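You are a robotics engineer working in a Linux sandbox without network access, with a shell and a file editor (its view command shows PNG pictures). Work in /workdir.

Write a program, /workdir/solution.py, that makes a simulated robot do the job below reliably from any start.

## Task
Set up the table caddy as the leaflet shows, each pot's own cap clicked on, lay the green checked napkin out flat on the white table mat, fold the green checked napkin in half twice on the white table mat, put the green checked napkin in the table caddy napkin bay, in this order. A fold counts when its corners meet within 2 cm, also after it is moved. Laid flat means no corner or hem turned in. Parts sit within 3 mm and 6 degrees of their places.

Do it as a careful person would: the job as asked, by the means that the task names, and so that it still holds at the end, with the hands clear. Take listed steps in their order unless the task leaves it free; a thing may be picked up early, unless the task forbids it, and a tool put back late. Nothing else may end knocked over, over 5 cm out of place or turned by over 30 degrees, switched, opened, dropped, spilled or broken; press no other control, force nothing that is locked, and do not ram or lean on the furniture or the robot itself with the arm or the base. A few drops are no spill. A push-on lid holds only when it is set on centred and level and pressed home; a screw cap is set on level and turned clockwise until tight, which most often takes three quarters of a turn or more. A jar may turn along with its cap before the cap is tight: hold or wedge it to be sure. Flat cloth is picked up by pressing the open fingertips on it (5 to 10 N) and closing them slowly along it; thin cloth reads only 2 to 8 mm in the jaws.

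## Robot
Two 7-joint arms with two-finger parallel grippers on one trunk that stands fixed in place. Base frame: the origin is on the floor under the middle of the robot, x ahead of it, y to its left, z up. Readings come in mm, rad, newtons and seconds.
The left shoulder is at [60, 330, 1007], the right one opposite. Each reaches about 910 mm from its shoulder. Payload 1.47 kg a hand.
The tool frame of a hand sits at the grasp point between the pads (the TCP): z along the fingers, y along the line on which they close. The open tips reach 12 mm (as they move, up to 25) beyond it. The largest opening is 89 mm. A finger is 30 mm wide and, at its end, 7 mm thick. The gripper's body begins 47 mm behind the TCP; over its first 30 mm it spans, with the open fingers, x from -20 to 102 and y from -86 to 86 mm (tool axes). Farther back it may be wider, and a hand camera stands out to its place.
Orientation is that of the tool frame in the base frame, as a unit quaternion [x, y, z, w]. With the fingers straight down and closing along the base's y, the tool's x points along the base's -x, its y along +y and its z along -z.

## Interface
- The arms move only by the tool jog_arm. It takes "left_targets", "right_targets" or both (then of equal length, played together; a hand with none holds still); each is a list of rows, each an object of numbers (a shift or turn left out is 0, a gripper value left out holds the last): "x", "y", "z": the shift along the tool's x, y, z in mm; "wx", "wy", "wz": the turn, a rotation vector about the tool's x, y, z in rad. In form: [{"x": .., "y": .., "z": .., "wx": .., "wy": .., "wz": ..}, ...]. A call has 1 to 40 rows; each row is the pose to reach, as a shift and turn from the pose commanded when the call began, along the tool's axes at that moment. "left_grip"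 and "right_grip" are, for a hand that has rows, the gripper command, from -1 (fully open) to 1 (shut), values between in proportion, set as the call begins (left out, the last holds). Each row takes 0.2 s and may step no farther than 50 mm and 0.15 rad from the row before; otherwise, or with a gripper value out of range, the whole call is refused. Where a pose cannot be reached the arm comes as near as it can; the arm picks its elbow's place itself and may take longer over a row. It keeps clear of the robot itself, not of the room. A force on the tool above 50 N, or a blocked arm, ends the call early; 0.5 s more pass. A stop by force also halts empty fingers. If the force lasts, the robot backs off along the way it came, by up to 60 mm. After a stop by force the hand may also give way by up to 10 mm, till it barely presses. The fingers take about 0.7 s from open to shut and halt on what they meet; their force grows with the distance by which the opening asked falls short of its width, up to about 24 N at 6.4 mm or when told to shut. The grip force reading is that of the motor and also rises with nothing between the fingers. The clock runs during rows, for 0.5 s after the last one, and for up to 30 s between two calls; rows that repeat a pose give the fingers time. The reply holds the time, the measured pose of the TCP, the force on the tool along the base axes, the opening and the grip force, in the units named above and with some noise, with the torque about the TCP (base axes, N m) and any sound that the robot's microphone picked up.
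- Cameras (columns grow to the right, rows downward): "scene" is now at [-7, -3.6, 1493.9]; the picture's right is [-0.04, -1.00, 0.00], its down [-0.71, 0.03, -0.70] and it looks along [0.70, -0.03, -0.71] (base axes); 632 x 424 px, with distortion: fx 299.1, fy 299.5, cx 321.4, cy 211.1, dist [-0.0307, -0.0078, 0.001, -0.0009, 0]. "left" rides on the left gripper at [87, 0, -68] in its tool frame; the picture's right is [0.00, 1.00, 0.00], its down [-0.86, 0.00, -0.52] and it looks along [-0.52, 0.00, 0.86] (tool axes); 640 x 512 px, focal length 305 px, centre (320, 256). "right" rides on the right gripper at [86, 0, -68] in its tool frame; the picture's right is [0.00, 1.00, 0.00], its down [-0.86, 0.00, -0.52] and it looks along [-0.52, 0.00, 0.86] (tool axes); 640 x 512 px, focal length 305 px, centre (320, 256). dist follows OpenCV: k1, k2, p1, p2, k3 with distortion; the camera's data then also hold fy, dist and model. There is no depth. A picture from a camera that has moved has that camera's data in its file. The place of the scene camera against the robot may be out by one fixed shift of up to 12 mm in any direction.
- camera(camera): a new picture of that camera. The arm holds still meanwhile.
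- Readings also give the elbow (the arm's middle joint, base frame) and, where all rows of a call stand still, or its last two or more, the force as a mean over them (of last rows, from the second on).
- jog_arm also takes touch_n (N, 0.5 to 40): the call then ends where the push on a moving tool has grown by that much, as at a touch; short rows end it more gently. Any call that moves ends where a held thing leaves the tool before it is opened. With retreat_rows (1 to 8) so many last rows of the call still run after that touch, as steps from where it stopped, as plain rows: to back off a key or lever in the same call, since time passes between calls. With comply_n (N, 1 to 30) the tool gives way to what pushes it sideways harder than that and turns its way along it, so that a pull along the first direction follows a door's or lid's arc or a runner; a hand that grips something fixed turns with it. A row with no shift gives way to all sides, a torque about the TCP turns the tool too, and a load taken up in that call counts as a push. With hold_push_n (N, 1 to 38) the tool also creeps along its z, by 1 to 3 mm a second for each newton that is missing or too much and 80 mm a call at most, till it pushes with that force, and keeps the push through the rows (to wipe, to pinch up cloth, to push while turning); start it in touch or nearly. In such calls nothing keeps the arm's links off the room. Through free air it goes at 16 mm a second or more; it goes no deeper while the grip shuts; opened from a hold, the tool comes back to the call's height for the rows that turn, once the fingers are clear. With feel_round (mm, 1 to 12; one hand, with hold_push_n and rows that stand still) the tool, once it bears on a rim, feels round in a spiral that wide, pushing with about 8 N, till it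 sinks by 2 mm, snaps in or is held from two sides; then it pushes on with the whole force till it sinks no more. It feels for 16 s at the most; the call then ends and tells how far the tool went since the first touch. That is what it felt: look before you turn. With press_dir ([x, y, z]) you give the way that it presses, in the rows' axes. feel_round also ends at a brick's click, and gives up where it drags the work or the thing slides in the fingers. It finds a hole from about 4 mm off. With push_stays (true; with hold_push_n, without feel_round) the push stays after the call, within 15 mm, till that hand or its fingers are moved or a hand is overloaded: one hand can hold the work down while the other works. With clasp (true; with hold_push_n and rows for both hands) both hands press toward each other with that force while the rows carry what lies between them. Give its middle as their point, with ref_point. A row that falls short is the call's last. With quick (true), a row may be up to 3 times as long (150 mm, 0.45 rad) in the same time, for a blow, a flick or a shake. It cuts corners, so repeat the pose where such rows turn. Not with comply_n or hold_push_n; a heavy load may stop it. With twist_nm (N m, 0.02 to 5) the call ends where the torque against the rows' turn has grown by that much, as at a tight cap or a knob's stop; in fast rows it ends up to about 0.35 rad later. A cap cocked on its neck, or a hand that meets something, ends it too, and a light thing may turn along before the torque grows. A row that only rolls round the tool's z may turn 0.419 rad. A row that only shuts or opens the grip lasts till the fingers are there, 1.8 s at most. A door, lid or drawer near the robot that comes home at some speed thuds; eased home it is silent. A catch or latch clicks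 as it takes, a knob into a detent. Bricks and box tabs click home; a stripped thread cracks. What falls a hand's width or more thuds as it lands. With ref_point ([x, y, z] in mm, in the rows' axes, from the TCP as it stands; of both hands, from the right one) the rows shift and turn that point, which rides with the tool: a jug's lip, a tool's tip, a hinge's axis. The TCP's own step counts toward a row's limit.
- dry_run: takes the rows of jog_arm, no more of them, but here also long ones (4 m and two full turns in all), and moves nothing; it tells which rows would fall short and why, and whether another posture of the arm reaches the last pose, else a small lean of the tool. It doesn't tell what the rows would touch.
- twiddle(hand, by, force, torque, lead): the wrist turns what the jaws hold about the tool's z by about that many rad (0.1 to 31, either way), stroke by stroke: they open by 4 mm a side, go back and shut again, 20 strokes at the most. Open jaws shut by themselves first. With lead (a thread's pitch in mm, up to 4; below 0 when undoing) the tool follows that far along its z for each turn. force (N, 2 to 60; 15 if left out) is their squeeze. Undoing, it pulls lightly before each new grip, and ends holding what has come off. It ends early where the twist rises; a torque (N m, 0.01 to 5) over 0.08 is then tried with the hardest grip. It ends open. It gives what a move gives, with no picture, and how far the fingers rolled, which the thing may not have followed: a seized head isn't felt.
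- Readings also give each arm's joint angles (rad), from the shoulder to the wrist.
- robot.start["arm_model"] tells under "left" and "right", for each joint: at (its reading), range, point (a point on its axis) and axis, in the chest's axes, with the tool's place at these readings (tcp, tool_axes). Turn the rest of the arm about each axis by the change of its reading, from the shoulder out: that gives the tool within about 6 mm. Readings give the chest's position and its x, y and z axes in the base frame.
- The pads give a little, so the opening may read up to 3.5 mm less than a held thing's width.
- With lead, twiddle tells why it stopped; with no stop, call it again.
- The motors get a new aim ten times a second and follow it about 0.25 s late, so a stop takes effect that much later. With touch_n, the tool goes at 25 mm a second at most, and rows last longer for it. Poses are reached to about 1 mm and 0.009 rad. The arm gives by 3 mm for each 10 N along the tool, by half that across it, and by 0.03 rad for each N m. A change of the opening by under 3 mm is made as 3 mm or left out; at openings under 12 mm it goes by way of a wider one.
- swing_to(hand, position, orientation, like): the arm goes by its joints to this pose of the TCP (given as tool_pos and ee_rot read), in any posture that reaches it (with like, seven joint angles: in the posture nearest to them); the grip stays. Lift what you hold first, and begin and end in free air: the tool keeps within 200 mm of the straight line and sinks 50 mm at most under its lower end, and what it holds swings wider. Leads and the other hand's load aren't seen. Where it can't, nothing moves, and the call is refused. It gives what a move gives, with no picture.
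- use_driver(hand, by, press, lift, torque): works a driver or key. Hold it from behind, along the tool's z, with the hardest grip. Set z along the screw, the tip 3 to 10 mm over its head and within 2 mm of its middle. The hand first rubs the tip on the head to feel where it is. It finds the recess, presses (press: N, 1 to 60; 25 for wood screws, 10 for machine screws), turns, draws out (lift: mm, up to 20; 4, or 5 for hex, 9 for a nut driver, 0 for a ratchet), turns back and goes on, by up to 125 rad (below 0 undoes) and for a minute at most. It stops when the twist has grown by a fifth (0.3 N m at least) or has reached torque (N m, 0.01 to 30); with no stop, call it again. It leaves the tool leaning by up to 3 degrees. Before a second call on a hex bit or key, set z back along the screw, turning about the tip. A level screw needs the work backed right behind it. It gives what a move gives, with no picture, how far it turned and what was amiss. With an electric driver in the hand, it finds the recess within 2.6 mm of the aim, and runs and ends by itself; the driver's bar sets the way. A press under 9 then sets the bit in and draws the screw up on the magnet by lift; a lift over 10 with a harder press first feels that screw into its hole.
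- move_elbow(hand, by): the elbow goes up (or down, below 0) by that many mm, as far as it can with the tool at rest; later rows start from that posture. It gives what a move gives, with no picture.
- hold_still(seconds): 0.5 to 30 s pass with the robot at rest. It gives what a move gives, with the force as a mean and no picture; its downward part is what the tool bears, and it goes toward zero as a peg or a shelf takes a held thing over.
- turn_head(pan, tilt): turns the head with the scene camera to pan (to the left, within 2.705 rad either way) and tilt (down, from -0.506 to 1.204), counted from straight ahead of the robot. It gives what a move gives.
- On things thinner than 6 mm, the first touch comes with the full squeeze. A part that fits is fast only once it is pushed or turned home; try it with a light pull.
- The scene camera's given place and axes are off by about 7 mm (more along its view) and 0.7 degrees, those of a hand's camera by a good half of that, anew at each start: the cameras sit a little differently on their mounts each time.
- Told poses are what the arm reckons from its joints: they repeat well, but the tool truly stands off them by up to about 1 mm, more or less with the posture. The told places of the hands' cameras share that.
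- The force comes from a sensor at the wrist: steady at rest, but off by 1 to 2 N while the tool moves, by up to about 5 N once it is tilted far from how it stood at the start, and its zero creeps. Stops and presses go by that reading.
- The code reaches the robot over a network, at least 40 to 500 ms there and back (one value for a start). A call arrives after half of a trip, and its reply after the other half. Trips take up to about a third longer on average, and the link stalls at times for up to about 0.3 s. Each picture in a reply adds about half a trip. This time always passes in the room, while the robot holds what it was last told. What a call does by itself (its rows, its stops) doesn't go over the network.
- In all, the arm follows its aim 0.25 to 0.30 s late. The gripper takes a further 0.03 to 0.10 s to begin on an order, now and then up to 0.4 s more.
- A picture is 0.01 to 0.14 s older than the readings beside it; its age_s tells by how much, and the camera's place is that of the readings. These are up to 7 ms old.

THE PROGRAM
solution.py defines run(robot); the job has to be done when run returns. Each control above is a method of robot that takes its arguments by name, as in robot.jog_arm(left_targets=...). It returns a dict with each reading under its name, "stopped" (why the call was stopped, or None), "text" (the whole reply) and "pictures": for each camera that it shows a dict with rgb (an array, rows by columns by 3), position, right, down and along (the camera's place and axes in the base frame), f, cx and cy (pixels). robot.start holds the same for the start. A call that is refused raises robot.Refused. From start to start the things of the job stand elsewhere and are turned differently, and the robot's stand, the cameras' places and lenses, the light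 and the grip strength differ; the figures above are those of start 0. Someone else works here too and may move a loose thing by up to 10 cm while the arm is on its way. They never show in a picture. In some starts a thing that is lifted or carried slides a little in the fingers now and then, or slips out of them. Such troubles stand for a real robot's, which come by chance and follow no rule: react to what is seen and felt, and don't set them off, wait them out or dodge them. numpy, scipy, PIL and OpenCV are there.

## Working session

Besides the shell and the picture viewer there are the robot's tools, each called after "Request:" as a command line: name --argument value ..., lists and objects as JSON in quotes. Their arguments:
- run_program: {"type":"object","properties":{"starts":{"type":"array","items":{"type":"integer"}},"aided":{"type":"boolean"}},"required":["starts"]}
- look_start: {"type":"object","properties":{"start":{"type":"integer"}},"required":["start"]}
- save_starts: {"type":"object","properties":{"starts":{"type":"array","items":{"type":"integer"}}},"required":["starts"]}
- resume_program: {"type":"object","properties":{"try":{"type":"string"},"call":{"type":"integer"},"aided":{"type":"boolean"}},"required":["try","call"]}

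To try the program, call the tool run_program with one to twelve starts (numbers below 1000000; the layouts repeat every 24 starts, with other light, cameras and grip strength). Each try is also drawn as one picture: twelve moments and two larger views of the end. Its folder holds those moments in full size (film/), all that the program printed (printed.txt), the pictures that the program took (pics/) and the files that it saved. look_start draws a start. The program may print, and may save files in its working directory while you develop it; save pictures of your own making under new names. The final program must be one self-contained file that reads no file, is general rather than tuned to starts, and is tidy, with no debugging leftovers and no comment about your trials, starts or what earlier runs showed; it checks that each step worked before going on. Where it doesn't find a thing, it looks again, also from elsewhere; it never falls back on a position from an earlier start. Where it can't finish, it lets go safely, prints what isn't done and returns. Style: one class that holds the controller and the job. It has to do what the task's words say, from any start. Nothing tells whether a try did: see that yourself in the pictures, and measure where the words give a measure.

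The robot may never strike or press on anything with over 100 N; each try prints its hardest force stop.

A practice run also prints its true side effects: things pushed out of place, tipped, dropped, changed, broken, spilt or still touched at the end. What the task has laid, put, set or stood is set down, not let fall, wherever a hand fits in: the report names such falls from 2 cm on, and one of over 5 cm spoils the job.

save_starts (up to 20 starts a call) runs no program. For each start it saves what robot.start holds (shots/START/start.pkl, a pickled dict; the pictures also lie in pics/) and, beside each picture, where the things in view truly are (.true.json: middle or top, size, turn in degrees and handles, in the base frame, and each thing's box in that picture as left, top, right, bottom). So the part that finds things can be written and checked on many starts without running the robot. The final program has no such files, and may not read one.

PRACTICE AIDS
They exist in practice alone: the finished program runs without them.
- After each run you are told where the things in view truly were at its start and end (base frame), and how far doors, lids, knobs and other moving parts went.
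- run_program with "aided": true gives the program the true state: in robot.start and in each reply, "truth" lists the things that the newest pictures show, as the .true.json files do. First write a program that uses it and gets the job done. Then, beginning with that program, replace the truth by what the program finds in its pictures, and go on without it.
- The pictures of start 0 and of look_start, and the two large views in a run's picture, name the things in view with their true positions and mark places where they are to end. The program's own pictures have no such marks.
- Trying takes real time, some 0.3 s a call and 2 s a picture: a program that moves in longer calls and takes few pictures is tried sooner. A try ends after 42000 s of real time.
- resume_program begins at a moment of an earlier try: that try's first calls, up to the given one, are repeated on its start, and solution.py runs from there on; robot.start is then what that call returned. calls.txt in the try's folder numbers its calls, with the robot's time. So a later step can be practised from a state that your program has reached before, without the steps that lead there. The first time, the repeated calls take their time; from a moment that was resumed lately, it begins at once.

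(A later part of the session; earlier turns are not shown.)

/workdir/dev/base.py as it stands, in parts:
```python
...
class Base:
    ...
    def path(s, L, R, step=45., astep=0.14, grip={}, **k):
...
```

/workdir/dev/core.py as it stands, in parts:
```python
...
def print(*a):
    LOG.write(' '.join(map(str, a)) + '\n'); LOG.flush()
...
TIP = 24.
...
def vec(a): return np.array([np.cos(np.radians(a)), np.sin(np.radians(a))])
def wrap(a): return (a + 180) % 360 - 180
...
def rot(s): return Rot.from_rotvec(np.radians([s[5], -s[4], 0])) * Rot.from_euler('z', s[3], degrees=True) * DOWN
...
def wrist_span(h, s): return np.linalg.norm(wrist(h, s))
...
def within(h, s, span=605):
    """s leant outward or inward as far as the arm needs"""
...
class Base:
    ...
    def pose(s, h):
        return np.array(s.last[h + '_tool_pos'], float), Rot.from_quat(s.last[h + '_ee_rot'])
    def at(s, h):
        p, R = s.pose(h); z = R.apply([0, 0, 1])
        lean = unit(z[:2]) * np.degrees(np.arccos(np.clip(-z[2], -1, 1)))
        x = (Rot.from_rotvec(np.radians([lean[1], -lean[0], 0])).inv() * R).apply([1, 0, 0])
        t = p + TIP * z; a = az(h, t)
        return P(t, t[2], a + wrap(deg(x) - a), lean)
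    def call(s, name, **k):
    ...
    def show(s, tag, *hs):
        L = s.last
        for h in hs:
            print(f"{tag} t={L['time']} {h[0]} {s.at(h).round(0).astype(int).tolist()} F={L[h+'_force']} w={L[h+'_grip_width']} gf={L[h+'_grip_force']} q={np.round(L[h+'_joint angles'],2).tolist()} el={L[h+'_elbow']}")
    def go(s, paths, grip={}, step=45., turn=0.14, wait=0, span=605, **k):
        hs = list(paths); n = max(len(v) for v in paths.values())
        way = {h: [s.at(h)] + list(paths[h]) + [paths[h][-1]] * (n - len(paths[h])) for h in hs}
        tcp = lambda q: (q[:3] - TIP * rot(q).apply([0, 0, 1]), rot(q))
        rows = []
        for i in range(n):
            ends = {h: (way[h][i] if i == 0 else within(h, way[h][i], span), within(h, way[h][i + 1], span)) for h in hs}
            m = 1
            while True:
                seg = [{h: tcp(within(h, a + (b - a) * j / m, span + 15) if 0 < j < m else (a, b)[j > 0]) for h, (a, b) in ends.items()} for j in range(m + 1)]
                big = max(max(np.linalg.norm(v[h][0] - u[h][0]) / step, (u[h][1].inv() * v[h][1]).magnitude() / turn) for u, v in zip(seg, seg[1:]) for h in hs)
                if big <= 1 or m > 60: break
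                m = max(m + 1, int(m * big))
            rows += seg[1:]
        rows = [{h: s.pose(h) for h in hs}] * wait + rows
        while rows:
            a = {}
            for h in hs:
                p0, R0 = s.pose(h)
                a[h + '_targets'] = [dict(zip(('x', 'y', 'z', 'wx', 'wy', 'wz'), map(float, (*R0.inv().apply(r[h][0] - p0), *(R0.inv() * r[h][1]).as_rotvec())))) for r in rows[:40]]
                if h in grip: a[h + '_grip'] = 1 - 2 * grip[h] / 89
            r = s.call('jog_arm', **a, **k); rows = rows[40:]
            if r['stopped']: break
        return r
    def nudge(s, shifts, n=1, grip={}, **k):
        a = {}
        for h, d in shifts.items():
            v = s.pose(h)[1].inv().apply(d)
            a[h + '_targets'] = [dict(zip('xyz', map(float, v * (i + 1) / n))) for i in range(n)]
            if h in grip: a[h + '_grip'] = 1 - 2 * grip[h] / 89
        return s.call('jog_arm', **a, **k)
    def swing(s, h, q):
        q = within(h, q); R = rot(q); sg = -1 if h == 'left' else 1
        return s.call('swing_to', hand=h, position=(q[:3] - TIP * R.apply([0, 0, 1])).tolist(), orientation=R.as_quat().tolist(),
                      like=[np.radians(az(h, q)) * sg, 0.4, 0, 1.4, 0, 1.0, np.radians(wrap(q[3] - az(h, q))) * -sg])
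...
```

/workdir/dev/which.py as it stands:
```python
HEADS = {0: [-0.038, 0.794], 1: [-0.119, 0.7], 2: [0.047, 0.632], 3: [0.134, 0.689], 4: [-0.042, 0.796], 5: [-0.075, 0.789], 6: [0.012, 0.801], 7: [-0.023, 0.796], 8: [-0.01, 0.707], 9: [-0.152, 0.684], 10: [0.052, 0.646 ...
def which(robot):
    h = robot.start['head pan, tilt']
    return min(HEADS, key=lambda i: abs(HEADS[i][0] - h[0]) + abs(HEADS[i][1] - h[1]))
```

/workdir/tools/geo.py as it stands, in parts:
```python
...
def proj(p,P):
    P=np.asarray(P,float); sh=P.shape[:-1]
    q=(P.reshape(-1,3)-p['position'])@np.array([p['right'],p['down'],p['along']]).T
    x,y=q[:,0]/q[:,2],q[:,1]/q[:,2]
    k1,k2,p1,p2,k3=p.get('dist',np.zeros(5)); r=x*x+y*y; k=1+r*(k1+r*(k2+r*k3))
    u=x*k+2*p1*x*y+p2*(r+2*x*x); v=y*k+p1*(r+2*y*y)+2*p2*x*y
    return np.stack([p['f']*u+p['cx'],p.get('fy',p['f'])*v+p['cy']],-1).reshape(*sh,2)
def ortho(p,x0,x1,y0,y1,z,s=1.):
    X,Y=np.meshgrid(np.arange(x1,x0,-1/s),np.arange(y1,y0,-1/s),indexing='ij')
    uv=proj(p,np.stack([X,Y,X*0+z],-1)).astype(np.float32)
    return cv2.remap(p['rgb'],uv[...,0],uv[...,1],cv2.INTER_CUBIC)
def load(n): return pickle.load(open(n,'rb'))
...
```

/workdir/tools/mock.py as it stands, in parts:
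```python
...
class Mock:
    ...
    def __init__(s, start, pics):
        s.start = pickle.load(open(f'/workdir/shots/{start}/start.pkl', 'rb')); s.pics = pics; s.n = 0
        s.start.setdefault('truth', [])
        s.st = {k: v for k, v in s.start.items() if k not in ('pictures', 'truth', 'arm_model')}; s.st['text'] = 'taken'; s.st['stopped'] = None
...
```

View /workdir/view/a.png

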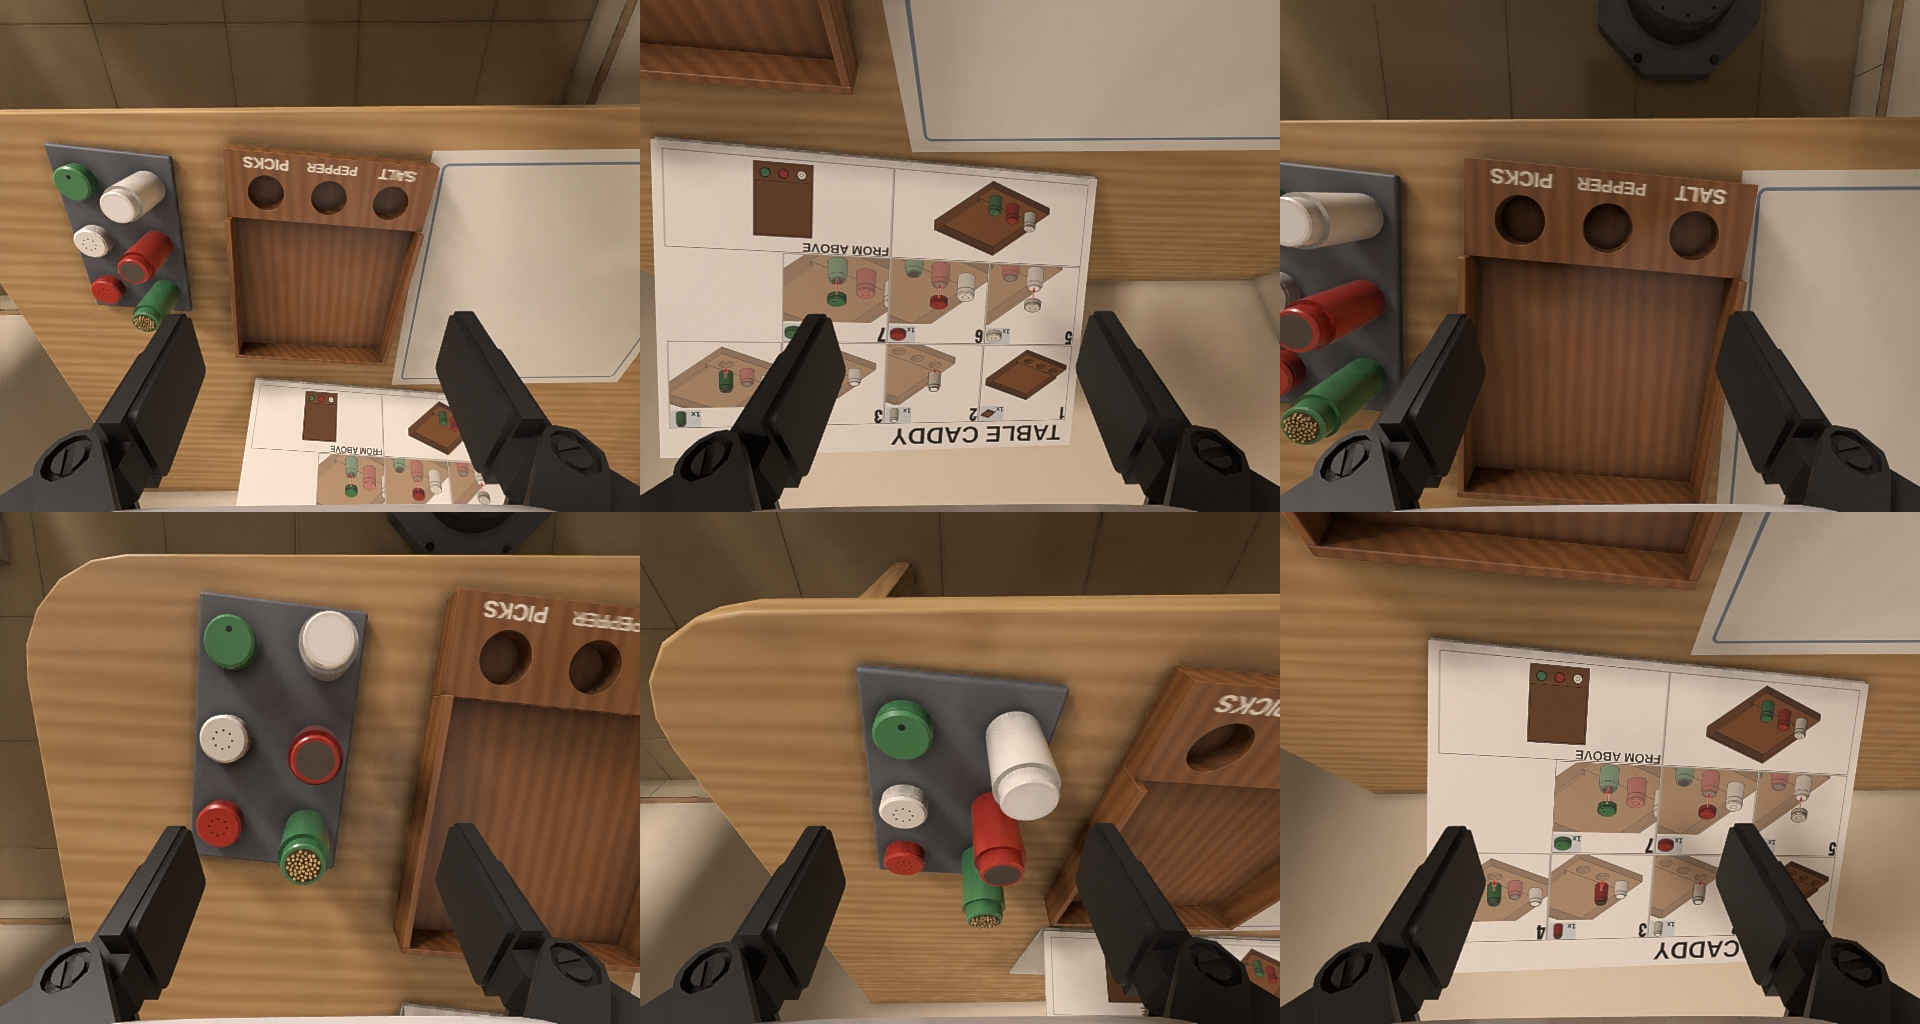

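```bash
cd /workdir && python3 -c "
import sys; sys.path.insert(0,'tools')
from geo import *
ims=[]
for n,z,box in (('p07_right',758,(570,690,-340,-120)),('p07_right',772,(570,690,-340,-120)),('p08_right',808,(540,760,-460,-380)),('p08_right',762,(540,760,-540,-450)),('p09_right',762,(540,760,-540,-450))):
    D=load(f'runs/004_start0/{n}.pkl'); o=ortho(D['pic'],*box,z,4)[:,:,::-1].copy()
    for x in range(box[0],box[1],10): cv2.line(o,(0,(box[1]-x)*4),(8,(box[1]-x)*4),(0,255,255))
    ims.append(o); print(n,D['pic']['position'],{k:v for k,v in D['pic'].items() if k not in ('rgb',)})
a=np.vstack(ims[:2]); b=np.hstack(ims[2:]); b=np.vstack([b,np.zeros((a.shape[0]-b.shape[0],b.shape[1],3),np.uint8)])
cv2.imwrite('view/a.png',np.hstack([a,b]))
print([ (t['name'],t.get('centre'),t.get('yaw')) for t in D['truth']])
"; python3 - <<'E'
import json
for s in range(24):
    T={t['name']:t for t in json.load(open(f'/workdir/shots/{s}/pics/000_scene.true.json'))['things']}
    g=lambda n: (T[n]['centre'][:2],T[n]['yaw']) if n in T else None
    print(s,g('wooden table caddy'),g('salt cellar'),g('toothpick pot'),g('red pot cap'))
E
```

```text
p07_right [ 563.3 -227.9  992.3] {'position': array([ 563.3, -227.9,  992.3]), 'right': array([6.0e-04, 1.0e+00, 3.7e-03]), 'down': array([ 0.9805, -0.0013,  0.1963]), 'along': array([ 0.1963,  0.0035, -0.9805]), 'f': 305.3, 'cx': 320.0, 'cy': 256.0, 'age_s': 0.015}
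p07_right [ 563.3 -227.9  992.3] {'position': array([ 563.3, -227.9,  992.3]), 'right': array([6.0e-04, 1.0e+00, 3.7e-03]), 'down': array([ 0.9805, -0.0013,  0.1963]), 'along': array([ 0.1963,  0.0035, -0.9805]), 'f': 305.3, 'cx': 320.0, 'cy': 256.0, 'age_s': 0.015}
p08_right [ 614.2 -420.7  991.4] {'position': array([ 614.2, -420.7,  991.4]), 'right': array([-0.0066,  1.    ,  0.0014]), 'down': array([0.9792, 0.0062, 0.2025]), 'along': array([ 0.2025,  0.0028, -0.9793]), 'f': 305.3, 'cx': 320.0, 'cy': 256.0, 'age_s': 0.019}
p08_right [ 614.2 -420.7  991.4] {'position': array([ 614.2, -420.7,  991.4]), 'right': array([-0.0066,  1.    ,  0.0014]), 'down': array([0.9792, 0.0062, 0.2025]), 'along': array([ 0.2025,  0.0028, -0.9793]), 'f': 305.3, 'cx': 320.0, 'cy': 256.0, 'age_s': 0.019}
p09_right [ 463.1 -450.1  912.3] {'position': array([ 463.1, -450.1,  912.3]), 'right': array([0.0024, 1.    , 0.0048]), 'down': array([ 0.7524, -0.0049,  0.6587]), 'along': array([ 0.6587,  0.002 , -0.7524]), 'f': 305.3, 'cx': 320.0, 'cy': 256.0, 'age_s': 0.024}
[('wooden table caddy', [688.0, -230.0, 756.0], -96.0), ('salt cellar', [579.0, -414.0, 778.0], 173.0), ('pepper pot', [648.0, -422.0, 778.0], 173.0), ('toothpick pot', [718.0, -430.0, 778.0], 173.0), ('white pot cap', [640.0, -492.0, 755.0], 173.0), ('red pot cap', [709.0, -500.0, 755.0], 173.0), ('green pot cap', [570.0, -484.0, 755.0], 173.0), ('green checked napkin', [688.0, 350.0, 759.0], None), ('white table mat', None, -90.0), ('table caddy napkin bay', None, -96.0), ('little grey board', [644.0, -457.0, 744.0], -97.0)]
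0 ([688.0, -230.0], -96.0) ([579.0, -414.0], 173.0) ([718.0, -430.0], 173.0) ([709.0, -500.0], 173.0)
1 ([696.0, -240.0], -78.0) ([605.0, -418.0], 180.0) ([745.0, -418.0], 180.0) ([745.0, -488.0], 180.0)
2 ([729.0, -226.0], -98.0) ([620.0, -430.0], -173.0) ([759.0, -414.0], -173.0) ([767.0, -483.0], -173.0)
3 ([700.0, -219.0], -100.0) ([574.0, -427.0], -173.0) ([713.0, -410.0], -173.0) ([722.0, -479.0], -173.0)
4 ([713.0, -215.0], -83.0) ([606.0, -400.0], 166.0) ([741.0, -434.0], 166.0) ([724.0, -502.0], 166.0)
5 ([733.0, -250.0], -91.0) ([605.0, -418.0], 180.0) ([745.0, -418.0], 180.0) ([745.0, -488.0], 180.0)
6 ([692.0, -217.0], -82.0) ([600.0, -424.0], -178.0) ([740.0, -420.0], -178.0) ([742.0, -490.0], -178.0)
7 ([702.0, -218.0], -71.0) ([603.0, -422.0], -176.0) ([743.0, -413.0], -176.0) ([748.0, -483.0], -176.0)
8 ([725.0, -229.0], -82.0) ([621.0, -428.0], -172.0) ([760.0, -409.0], -172.0) ([770.0, -478.0], -172.0)
9 ([723.0, -243.0], -93.0) ([581.0, -423.0], 180.0) ([721.0, -423.0], 180.0) ([720.0, -493.0], 180.0)
10 ([707.0, -222.0], -91.0) ([612.0, -418.0], 177.0) ([752.0, -425.0], 177.0) ([749.0, -495.0], 177.0)
11 ([711.0, -233.0], -84.0) ([590.0, -408.0], 171.0) ([728.0, -429.0], 171.0) ([718.0, -498.0], 171.0)
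12 ([705.0, -260.0], -93.0) ([605.0, -418.0], 180.0) None ([745.0, -488.0], 180.0)
13 ([696.0, -250.0], -89.0) ([596.0, -407.0], 175.0) ([735.0, -420.0], 175.0) ([729.0, -490.0], 175.0)
14 ([698.0, -219.0], -84.0) ([610.0, -417.0], -180.0) ([750.0, -416.0], -180.0) ([751.0, -486.0], -180.0)
15 ([704.0, -222.0], -96.0) ([587.0, -405.0], 167.0) ([723.0, -437.0], 167.0) ([707.0, -505.0], 167.0)
16 ([732.0, -216.0], -102.0) ([637.0, -404.0], 163.0) ([771.0, -446.0], 163.0) ([750.0, -513.0], 163.0)
17 ([688.0, -218.0], -104.0) ([608.0, -417.0], 177.0) ([747.0, -423.0], 177.0) ([744.0, -493.0], 177.0)
18 ([731.0, -244.0], -91.0) ([619.0, -434.0], -171.0) ([757.0, -413.0], -171.0) ([768.0, -482.0], -171.0)
19 ([696.0, -233.0], -105.0) ([605.0, -418.0], 180.0) ([745.0, -418.0], 180.0) ([745.0, -488.0], -180.0)
20 ([739.0, -227.0], -99.0) ([605.0, -418.0], 180.0) ([745.0, -418.0], 180.0) ([745.0, -488.0], 180.0)
21 ([723.0, -235.0], -95.0) ([605.0, -418.0], 180.0) ([745.0, -418.0], 180.0) ([745.0, -488.0], 180.0)
22 ([706.0, -224.0], -92.0) ([605.0, -418.0], 180.0) ([745.0, -418.0], 180.0) ([745.0, -488.0], 180.0)
23 ([719.0, -264.0], -89.0) ([605.0, -418.0], 180.0) ([745.0, -418.0], 180.0) ([745.0, -488.0], 180.0)
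```

View /workdir/view/a.png

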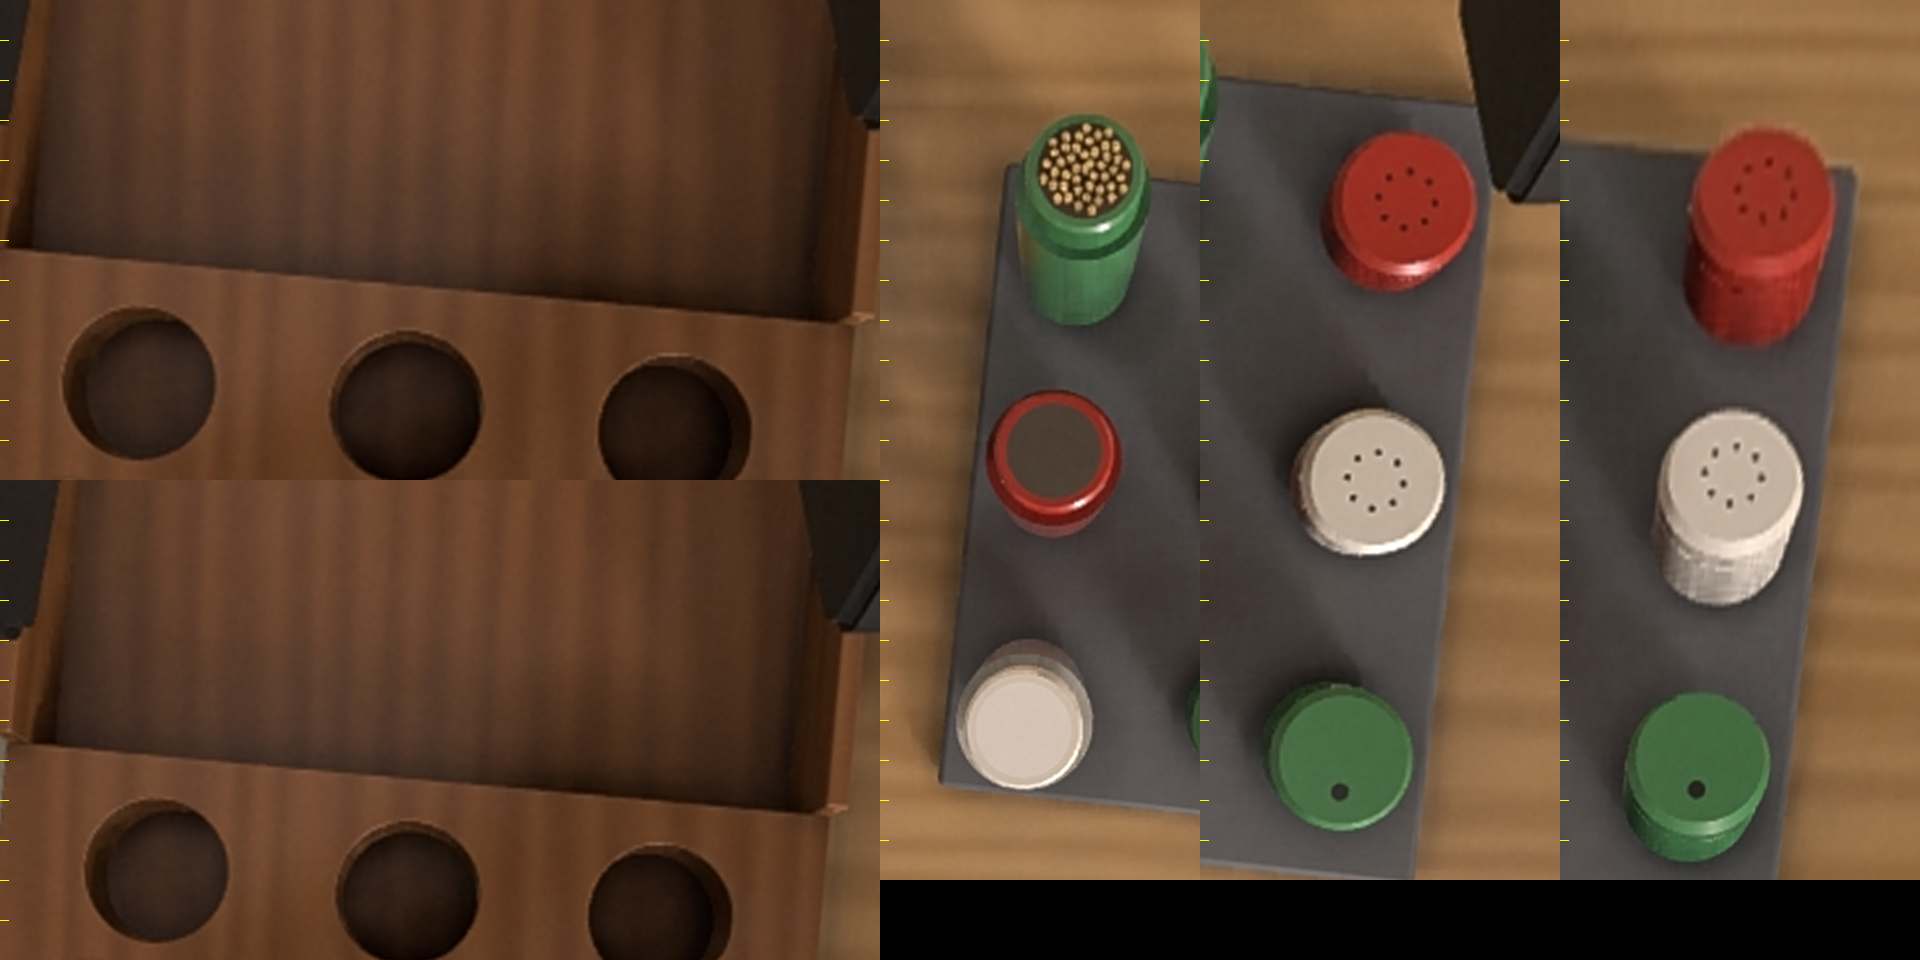

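```bash
cd /workdir && python3 -c "
import sys; sys.path.insert(0,'tools')
from geo import *
ims=[]
for n,box in (('p09_right',(200,180,440,430)),('p07_right',(0,170,240,420))):
    D=load(f'runs/004_start0/{n}.pkl'); p=D['pic']; S=4
    im=cv2.resize(p['rgb'][box[1]:box[3],box[0]:box[2],::-1],None,fx=S,fy=S,interpolation=cv2.INTER_CUBIC)
    a=np.linspace(0,2*np.pi,24,endpoint=False)
    for t in D['truth']:
        if t.get('size',[0])[0]==36:
            for r,z in ([(18,0),(18,48),(15,60)] if t['size'][2]>20 else [(18,0),(18,14)]):
                uv=proj(p,np.stack([t['centre'][0]+r*np.cos(a),t['centre'][1]+r*np.sin(a),a*0+748+z],1))
                for u in uv: cv2.circle(im,tuple(((u-box[:2]+.5)*S).astype(int)),1,(255,255,0),-1)
    ims.append(im)
cv2.imwrite('view/a.png',np.hstack(ims))
"
```

```text
(no output)
```

View /workdir/view/a.png

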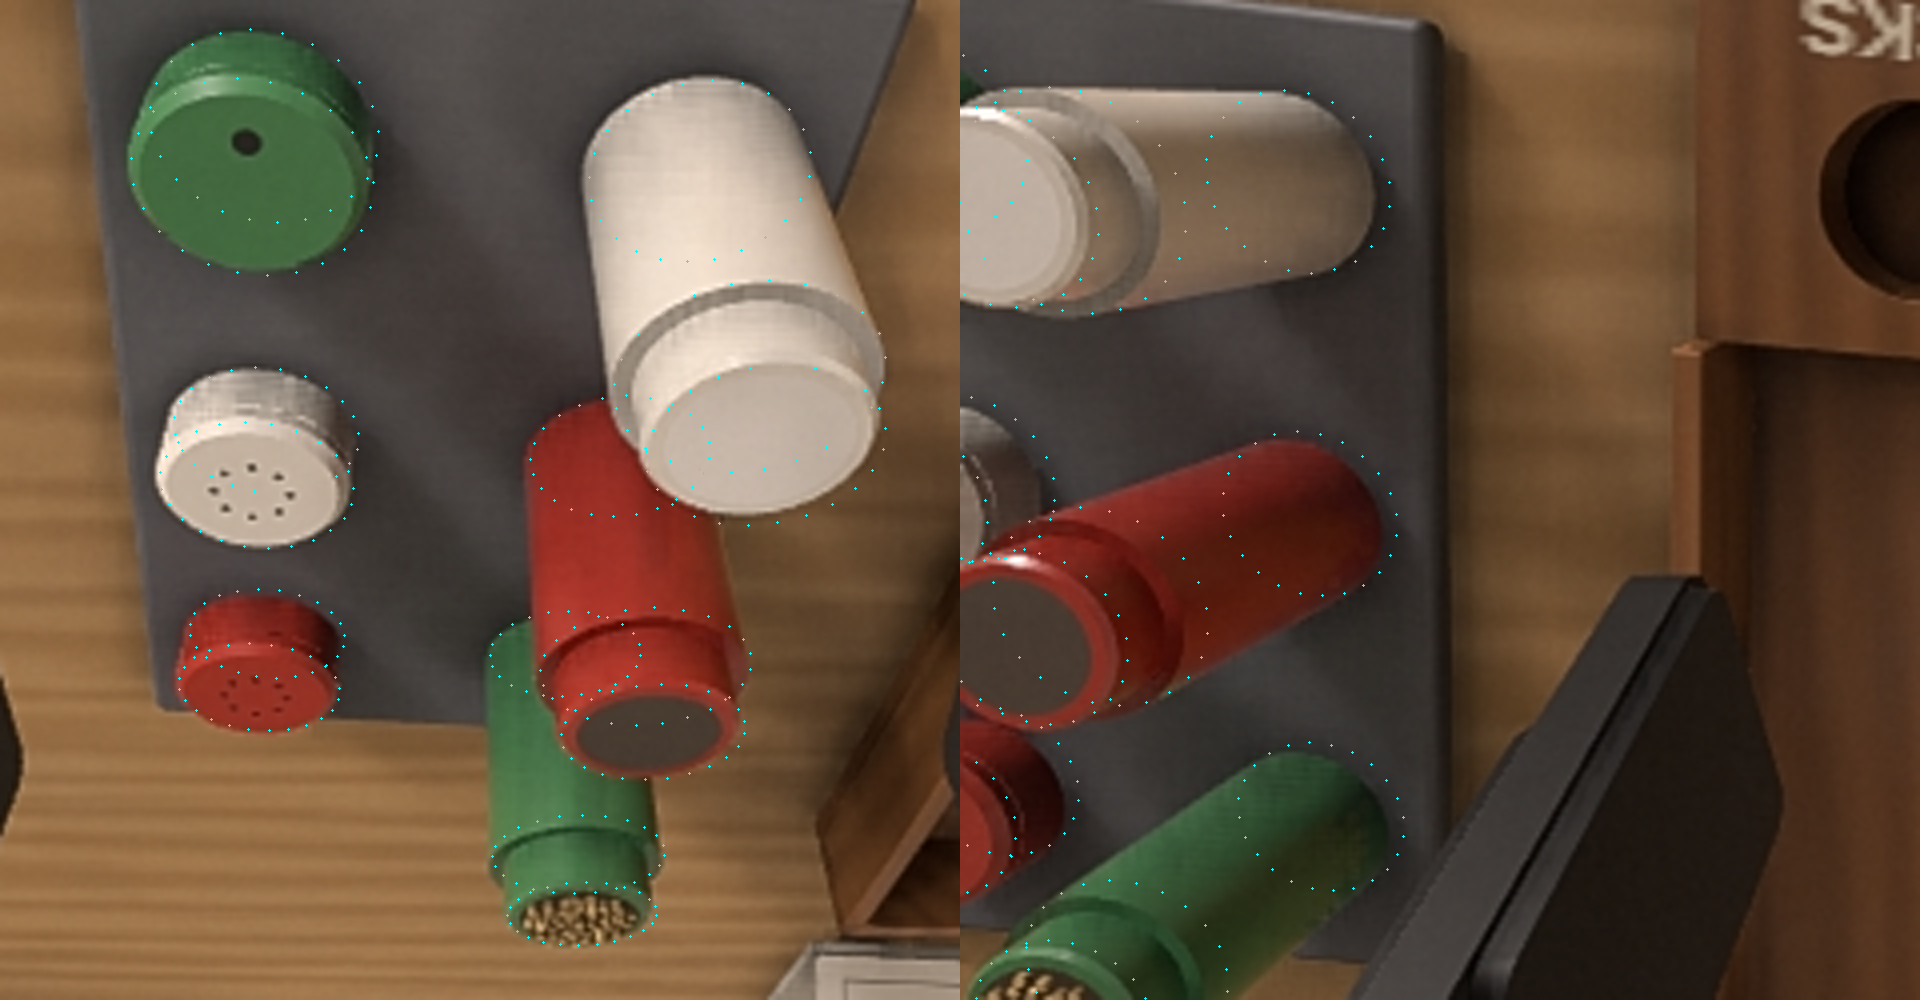

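```bash
cd /workdir && cat > /tmp/tri.py <<'E'
import sys; sys.path.insert(0,'tools')
from geo import *
from scipy.optimize import minimize
from scipy.ndimage import map_coordinates
a=np.linspace(0,2*np.pi,72,endpoint=False); U=np.stack([np.cos(a),np.sin(a),0*a],1)
def sc(p,c,r):
    g=p['g']; f=lambda q: map_coordinates(g,proj(p,q).T[::-1],order=1)
    return np.mean(f(c+(r+0.7)*U)-f(c+(r-0.7)*U))
P=[]
for n in ('p01_right','p07_right','p08_right','p09_right'):
    p=load(f'runs/004_start0/{n}.pkl')['pic']; p['g']=np.log(p['rgb'].astype(float).sum(2)+20); P.append(p)
for name,y,use in (('salt',-158,(0,1)),('pepper',-222,(0,1,2)),('picks',-286,(0,1,2,3))):
    best=None
    for z in (758,762,766,770):
      for x0 in (584,590,596):
        r=minimize(lambda v:-sum(sc(P[i],v[:3],v[3]) for i in use),[x0-(y+222)*-0.1,y,z,18.5],method='Nelder-Mead',options=dict(initial_simplex=np.array([x0-(y+222)*-0.1,y,z,18.5])+np.vstack([np.zeros(4),np.eye(4)*1.5])))
        if best is None or r.fun<best.fun: best=r
    d=best.x[:2]-[688,-230]; t=np.radians(-6)
    print(name,best.x.round(1),round(best.fun,2),'depth',d@[np.cos(t),np.sin(t)],'side',d@[-np.sin(t),np.cos(t)])
E
python3 /tmp/tri.py; sed -n 1,30p runs/012_start7/printed.txt | cut -c1-200
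```

```text
salt [ 593.2 -157.1  764.3   18.5] -1.14 depth -101.89765005038979 side 62.636449208333055
pepper [ 587.7 -222.   762.1   18.6] -1.57 depth -100.56160271511878 side -2.5526168293113
picks [ 580.5 -287.9  761.6   18.6] -2.25 depth -100.88303311124106 side -68.85202776085465
```

```bash
cd /workdir && python3 - <<'E'
s=open('dev/core.py').read()
old=s[s.index("        rows = []\n        for i in range(n):"):s.index("        rows = [{h: s.pose(h) for h in hs}] * wait + rows")]
new='''        def parts(u, v): return int(np.ceil(max(max(np.linalg.norm(v[h][0] - u[h][0]) / step, (u[h][1].inv() * v[h][1]).magnitude() / turn, 1e-6) for h in hs)))
        knots = [{h: s.pose(h) for h in hs}]
        for i in range(n):
            ends = {h: (way[h][i] if i == 0 else within(h, way[h][i], span), within(h, way[h][i + 1], span)) for h in hs}
            m = parts(*({h: tcp(e[j]) for h, e in ends.items()} for j in (0, 1)))
            m = max(m, int(np.ceil(max(abs(b[3] - a[3]) for a, b in ends.values()) / np.degrees(turn))))
            knots += [{h: tcp(within(h, a + (b - a) * j / m, span + 15) if j < m else b) for h, (a, b) in ends.items()} for j in range(1, m + 1)]
        rows = []; step = min(49., step * 1.3); turn = 0.147
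        for u, v in zip(knots, knots[1:]):
            m = parts(u, v)
            rows += [{h: (u[h][0] + (v[h][0] - u[h][0]) * j / m, u[h][1] * Rot.from_rotvec((u[h][1].inv() * v[h][1]).as_rotvec() * j / m)) for h in hs} for j in range(1, m + 1)]
'''
s=s.replace(old,new)
s=s.replace("r = s.call('jog_arm', **a, **k); rows = rows[40:]","r = s.call('jog_arm', **a, **k); rows = rows[39:] if len(rows) > 40 else []")
open('dev/core.py','w').write(s)
E
cat > dev/p1.py <<'E'
def U(q, dz): return q + [0, 0, dz, 0, 0, 0]
def view(xyz, yaw, lean):
    q = P((0, 0), 0, yaw, lean * vec(yaw))
    q[:3] = np.array(xyz) - rot(q).apply([86, 0, -68 - TIP])
    return q
def plan(a, za, b, zb, turn):
    for t in range(0, 35, 2):
        for yaw in (0, -15, 15, -30, -45, -60):
            qa, qb = P(a, za, yaw, t * vec(yaw)), P(b, zb, yaw + turn, t * vec(yaw + turn))
            if max(wrist_span('right', U(q, dz)) for q in (qa, qb) for dz in (0, 90)) < 618: return qa, qb
def run(robot):
    b = Base(robot); k = which(robot); R = 'right'; T = {t['name']: t for t in robot.start['truth']}
    def look(name):
        b.look(R, name); T.update({t['name']: t for t in b.last.get('truth') or []})
        print('   truth', name, [(t['name'][:7], t['centre'], t['yaw'], t['tilt']) + tuple((x, t[x]) for x in t if x not in ('name', 'centre', 'yaw', 'tilt', 'size', 'foot_top_z', 'box')) for t in b.last['truth'] if t.get('size', [0])[0] in (36, 216)])
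    def well(i):
        c = T['wooden table caddy']; f = vec(c['yaw'] + 90)
        return np.array(c['centre'][:2]) - 101 * f + 66 * (1 - i) * np.array([-f[1], f[0]])
    b.swing('left', P((680, 390), 900, 0))
    b.swing(R, view((740, -330, 1050), 0, 31)); look('A')
    b.go({R: [view((720, -460, 1030), 0, 31)]}); look('B')
    b.go({R: [view((660, -280, 1040), 90, 25)]}); look('C')
    for i, name in enumerate(('salt cellar', 'pepper pot', 'toothpick pot', 'white pot cap', 'red pot cap', 'green pot cap')):
        pot = i < 3; t = T[name]; turn = wrap(T['wooden table caddy']['yaw'] - t['yaw']); z0 = t['foot_top_z'][0]
        up = 27 if pot else 2
        qa, qb = plan(t['centre'], z0 + up, well(i % 3), (746 if pot else 794) + up, turn)
        if not pot: qa[2] += 13 * np.sin(np.radians(np.hypot(*qa[4:]))); qb[2] += 13 * np.sin(np.radians(np.hypot(*qa[4:])))
        print(name, qa, qb)
        hov = 845 - qa[2] + (15 if pot else -15)
        b.go({R: [P(qa, 880, qa[3], qa[4:]), U(qa, hov)]}, {R: 58}, span=640); look(f'pick{i}')
        qa[:2] = T[name]['centre'][:2]
        b.go({R: [U(qa, 45 if pot else 25), U(qa, 0 if pot else 4)]}, span=640, step=30)
        if not pot:
            b.nudge({R: [0, 0, -12]}, 6, touch_n=3); b.show('board', R)
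            b.nudge({R: [0, 0, 3.5]}); b.show('back', R)
        b.nudge({R: [0, 0, 0]}, 1, {R: 0}); b.show('grip', R)
        g = b.at(R); qb[2] = g[2] - z0 + (746 if pot else 794)
        b.go({R: [P(qa, 875, qa[3], qa[4:]), P(qb, 875, qb[3], qb[4:]), U(qb, 76 if pot else 60)]}, span=640); b.show('over', R); look(f'place{i}')
        qb[:2] = well(i % 3) if pot else T[('salt cellar', 'pepper pot', 'toothpick pot')[i % 3]]['centre'][:2]
        qb[:2] += ((0, 1.5, 3)[(k + i) % 3] if k % 2 else 0) * vec(k * 70 + i * 100)
        b.go({R: [U(qb, 20 if pot else 16)]}, span=640, step=30); b.show('low', R)
        b.nudge({R: qb[:3] - b.at(R)[:3] - [0, 0, 3]}, 9, touch_n=5); b.show('in', R)
        left = b.at(R)[2] - qb[2]; print('   left', round(left, 1), 'aim', qb[:2])
        d = b.pose(R)[1].inv().apply([0, 0, -1]).tolist()
        if left > (6 if pot else 8):
            b.nudge({R: [0, 0, 0]}, 2, hold_push_n=10, press_dir=d, feel_round=4); b.show('felt', R); print('   left', round(b.at(R)[2] - qb[2], 1))
        if not pot and k % 4 < 2:
            b.nudge({R: [0, 0, -12]}, 8, touch_n=30); b.show('pushed', R); print('   left', round(b.at(R)[2] - qb[2], 1))
        b.nudge({R: [0, 0, 0]}, 1, {R: 52})
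        b.nudge({R: [0, 0, 70]}, 2)
        if not pot:
            look(f'set{i}')
            q = P(T[name]['centre'], 822, 90)
            b.go({R: [U(q, 30), q]}, {R: 12}, span=640, wait=2)
            b.nudge({R: [0, 0, -16]}, 6, touch_n=4); b.show('top', R)
            b.nudge({R: [0, 0, -20]}, 14, touch_n=36); b.show('pressed', R)
            b.nudge({R: [0, 0, 70]}, 2)
    b.go({R: [view((700, -260, 1000), 0, 31)]}, {R: 89}); look('end')
E
cat dev/core.py dev/which.py dev/vis.py dev/p1.py > solution.py
python3 - <<'E'
import pickle,json
E
sed -i "s/s.start.setdefault('truth', \[\])/s.start['truth'] = __import__('json').load(open(f'\/workdir\/shots\/{start}\/pics\/000_scene.true.json'))['things']/" tools/mock.py
python3 tools/mock.py 0 runs/004_start0/p01_right.pkl
```

```text
ok 80 calls 138.2 s /tmp/tmpox08wwhz
```

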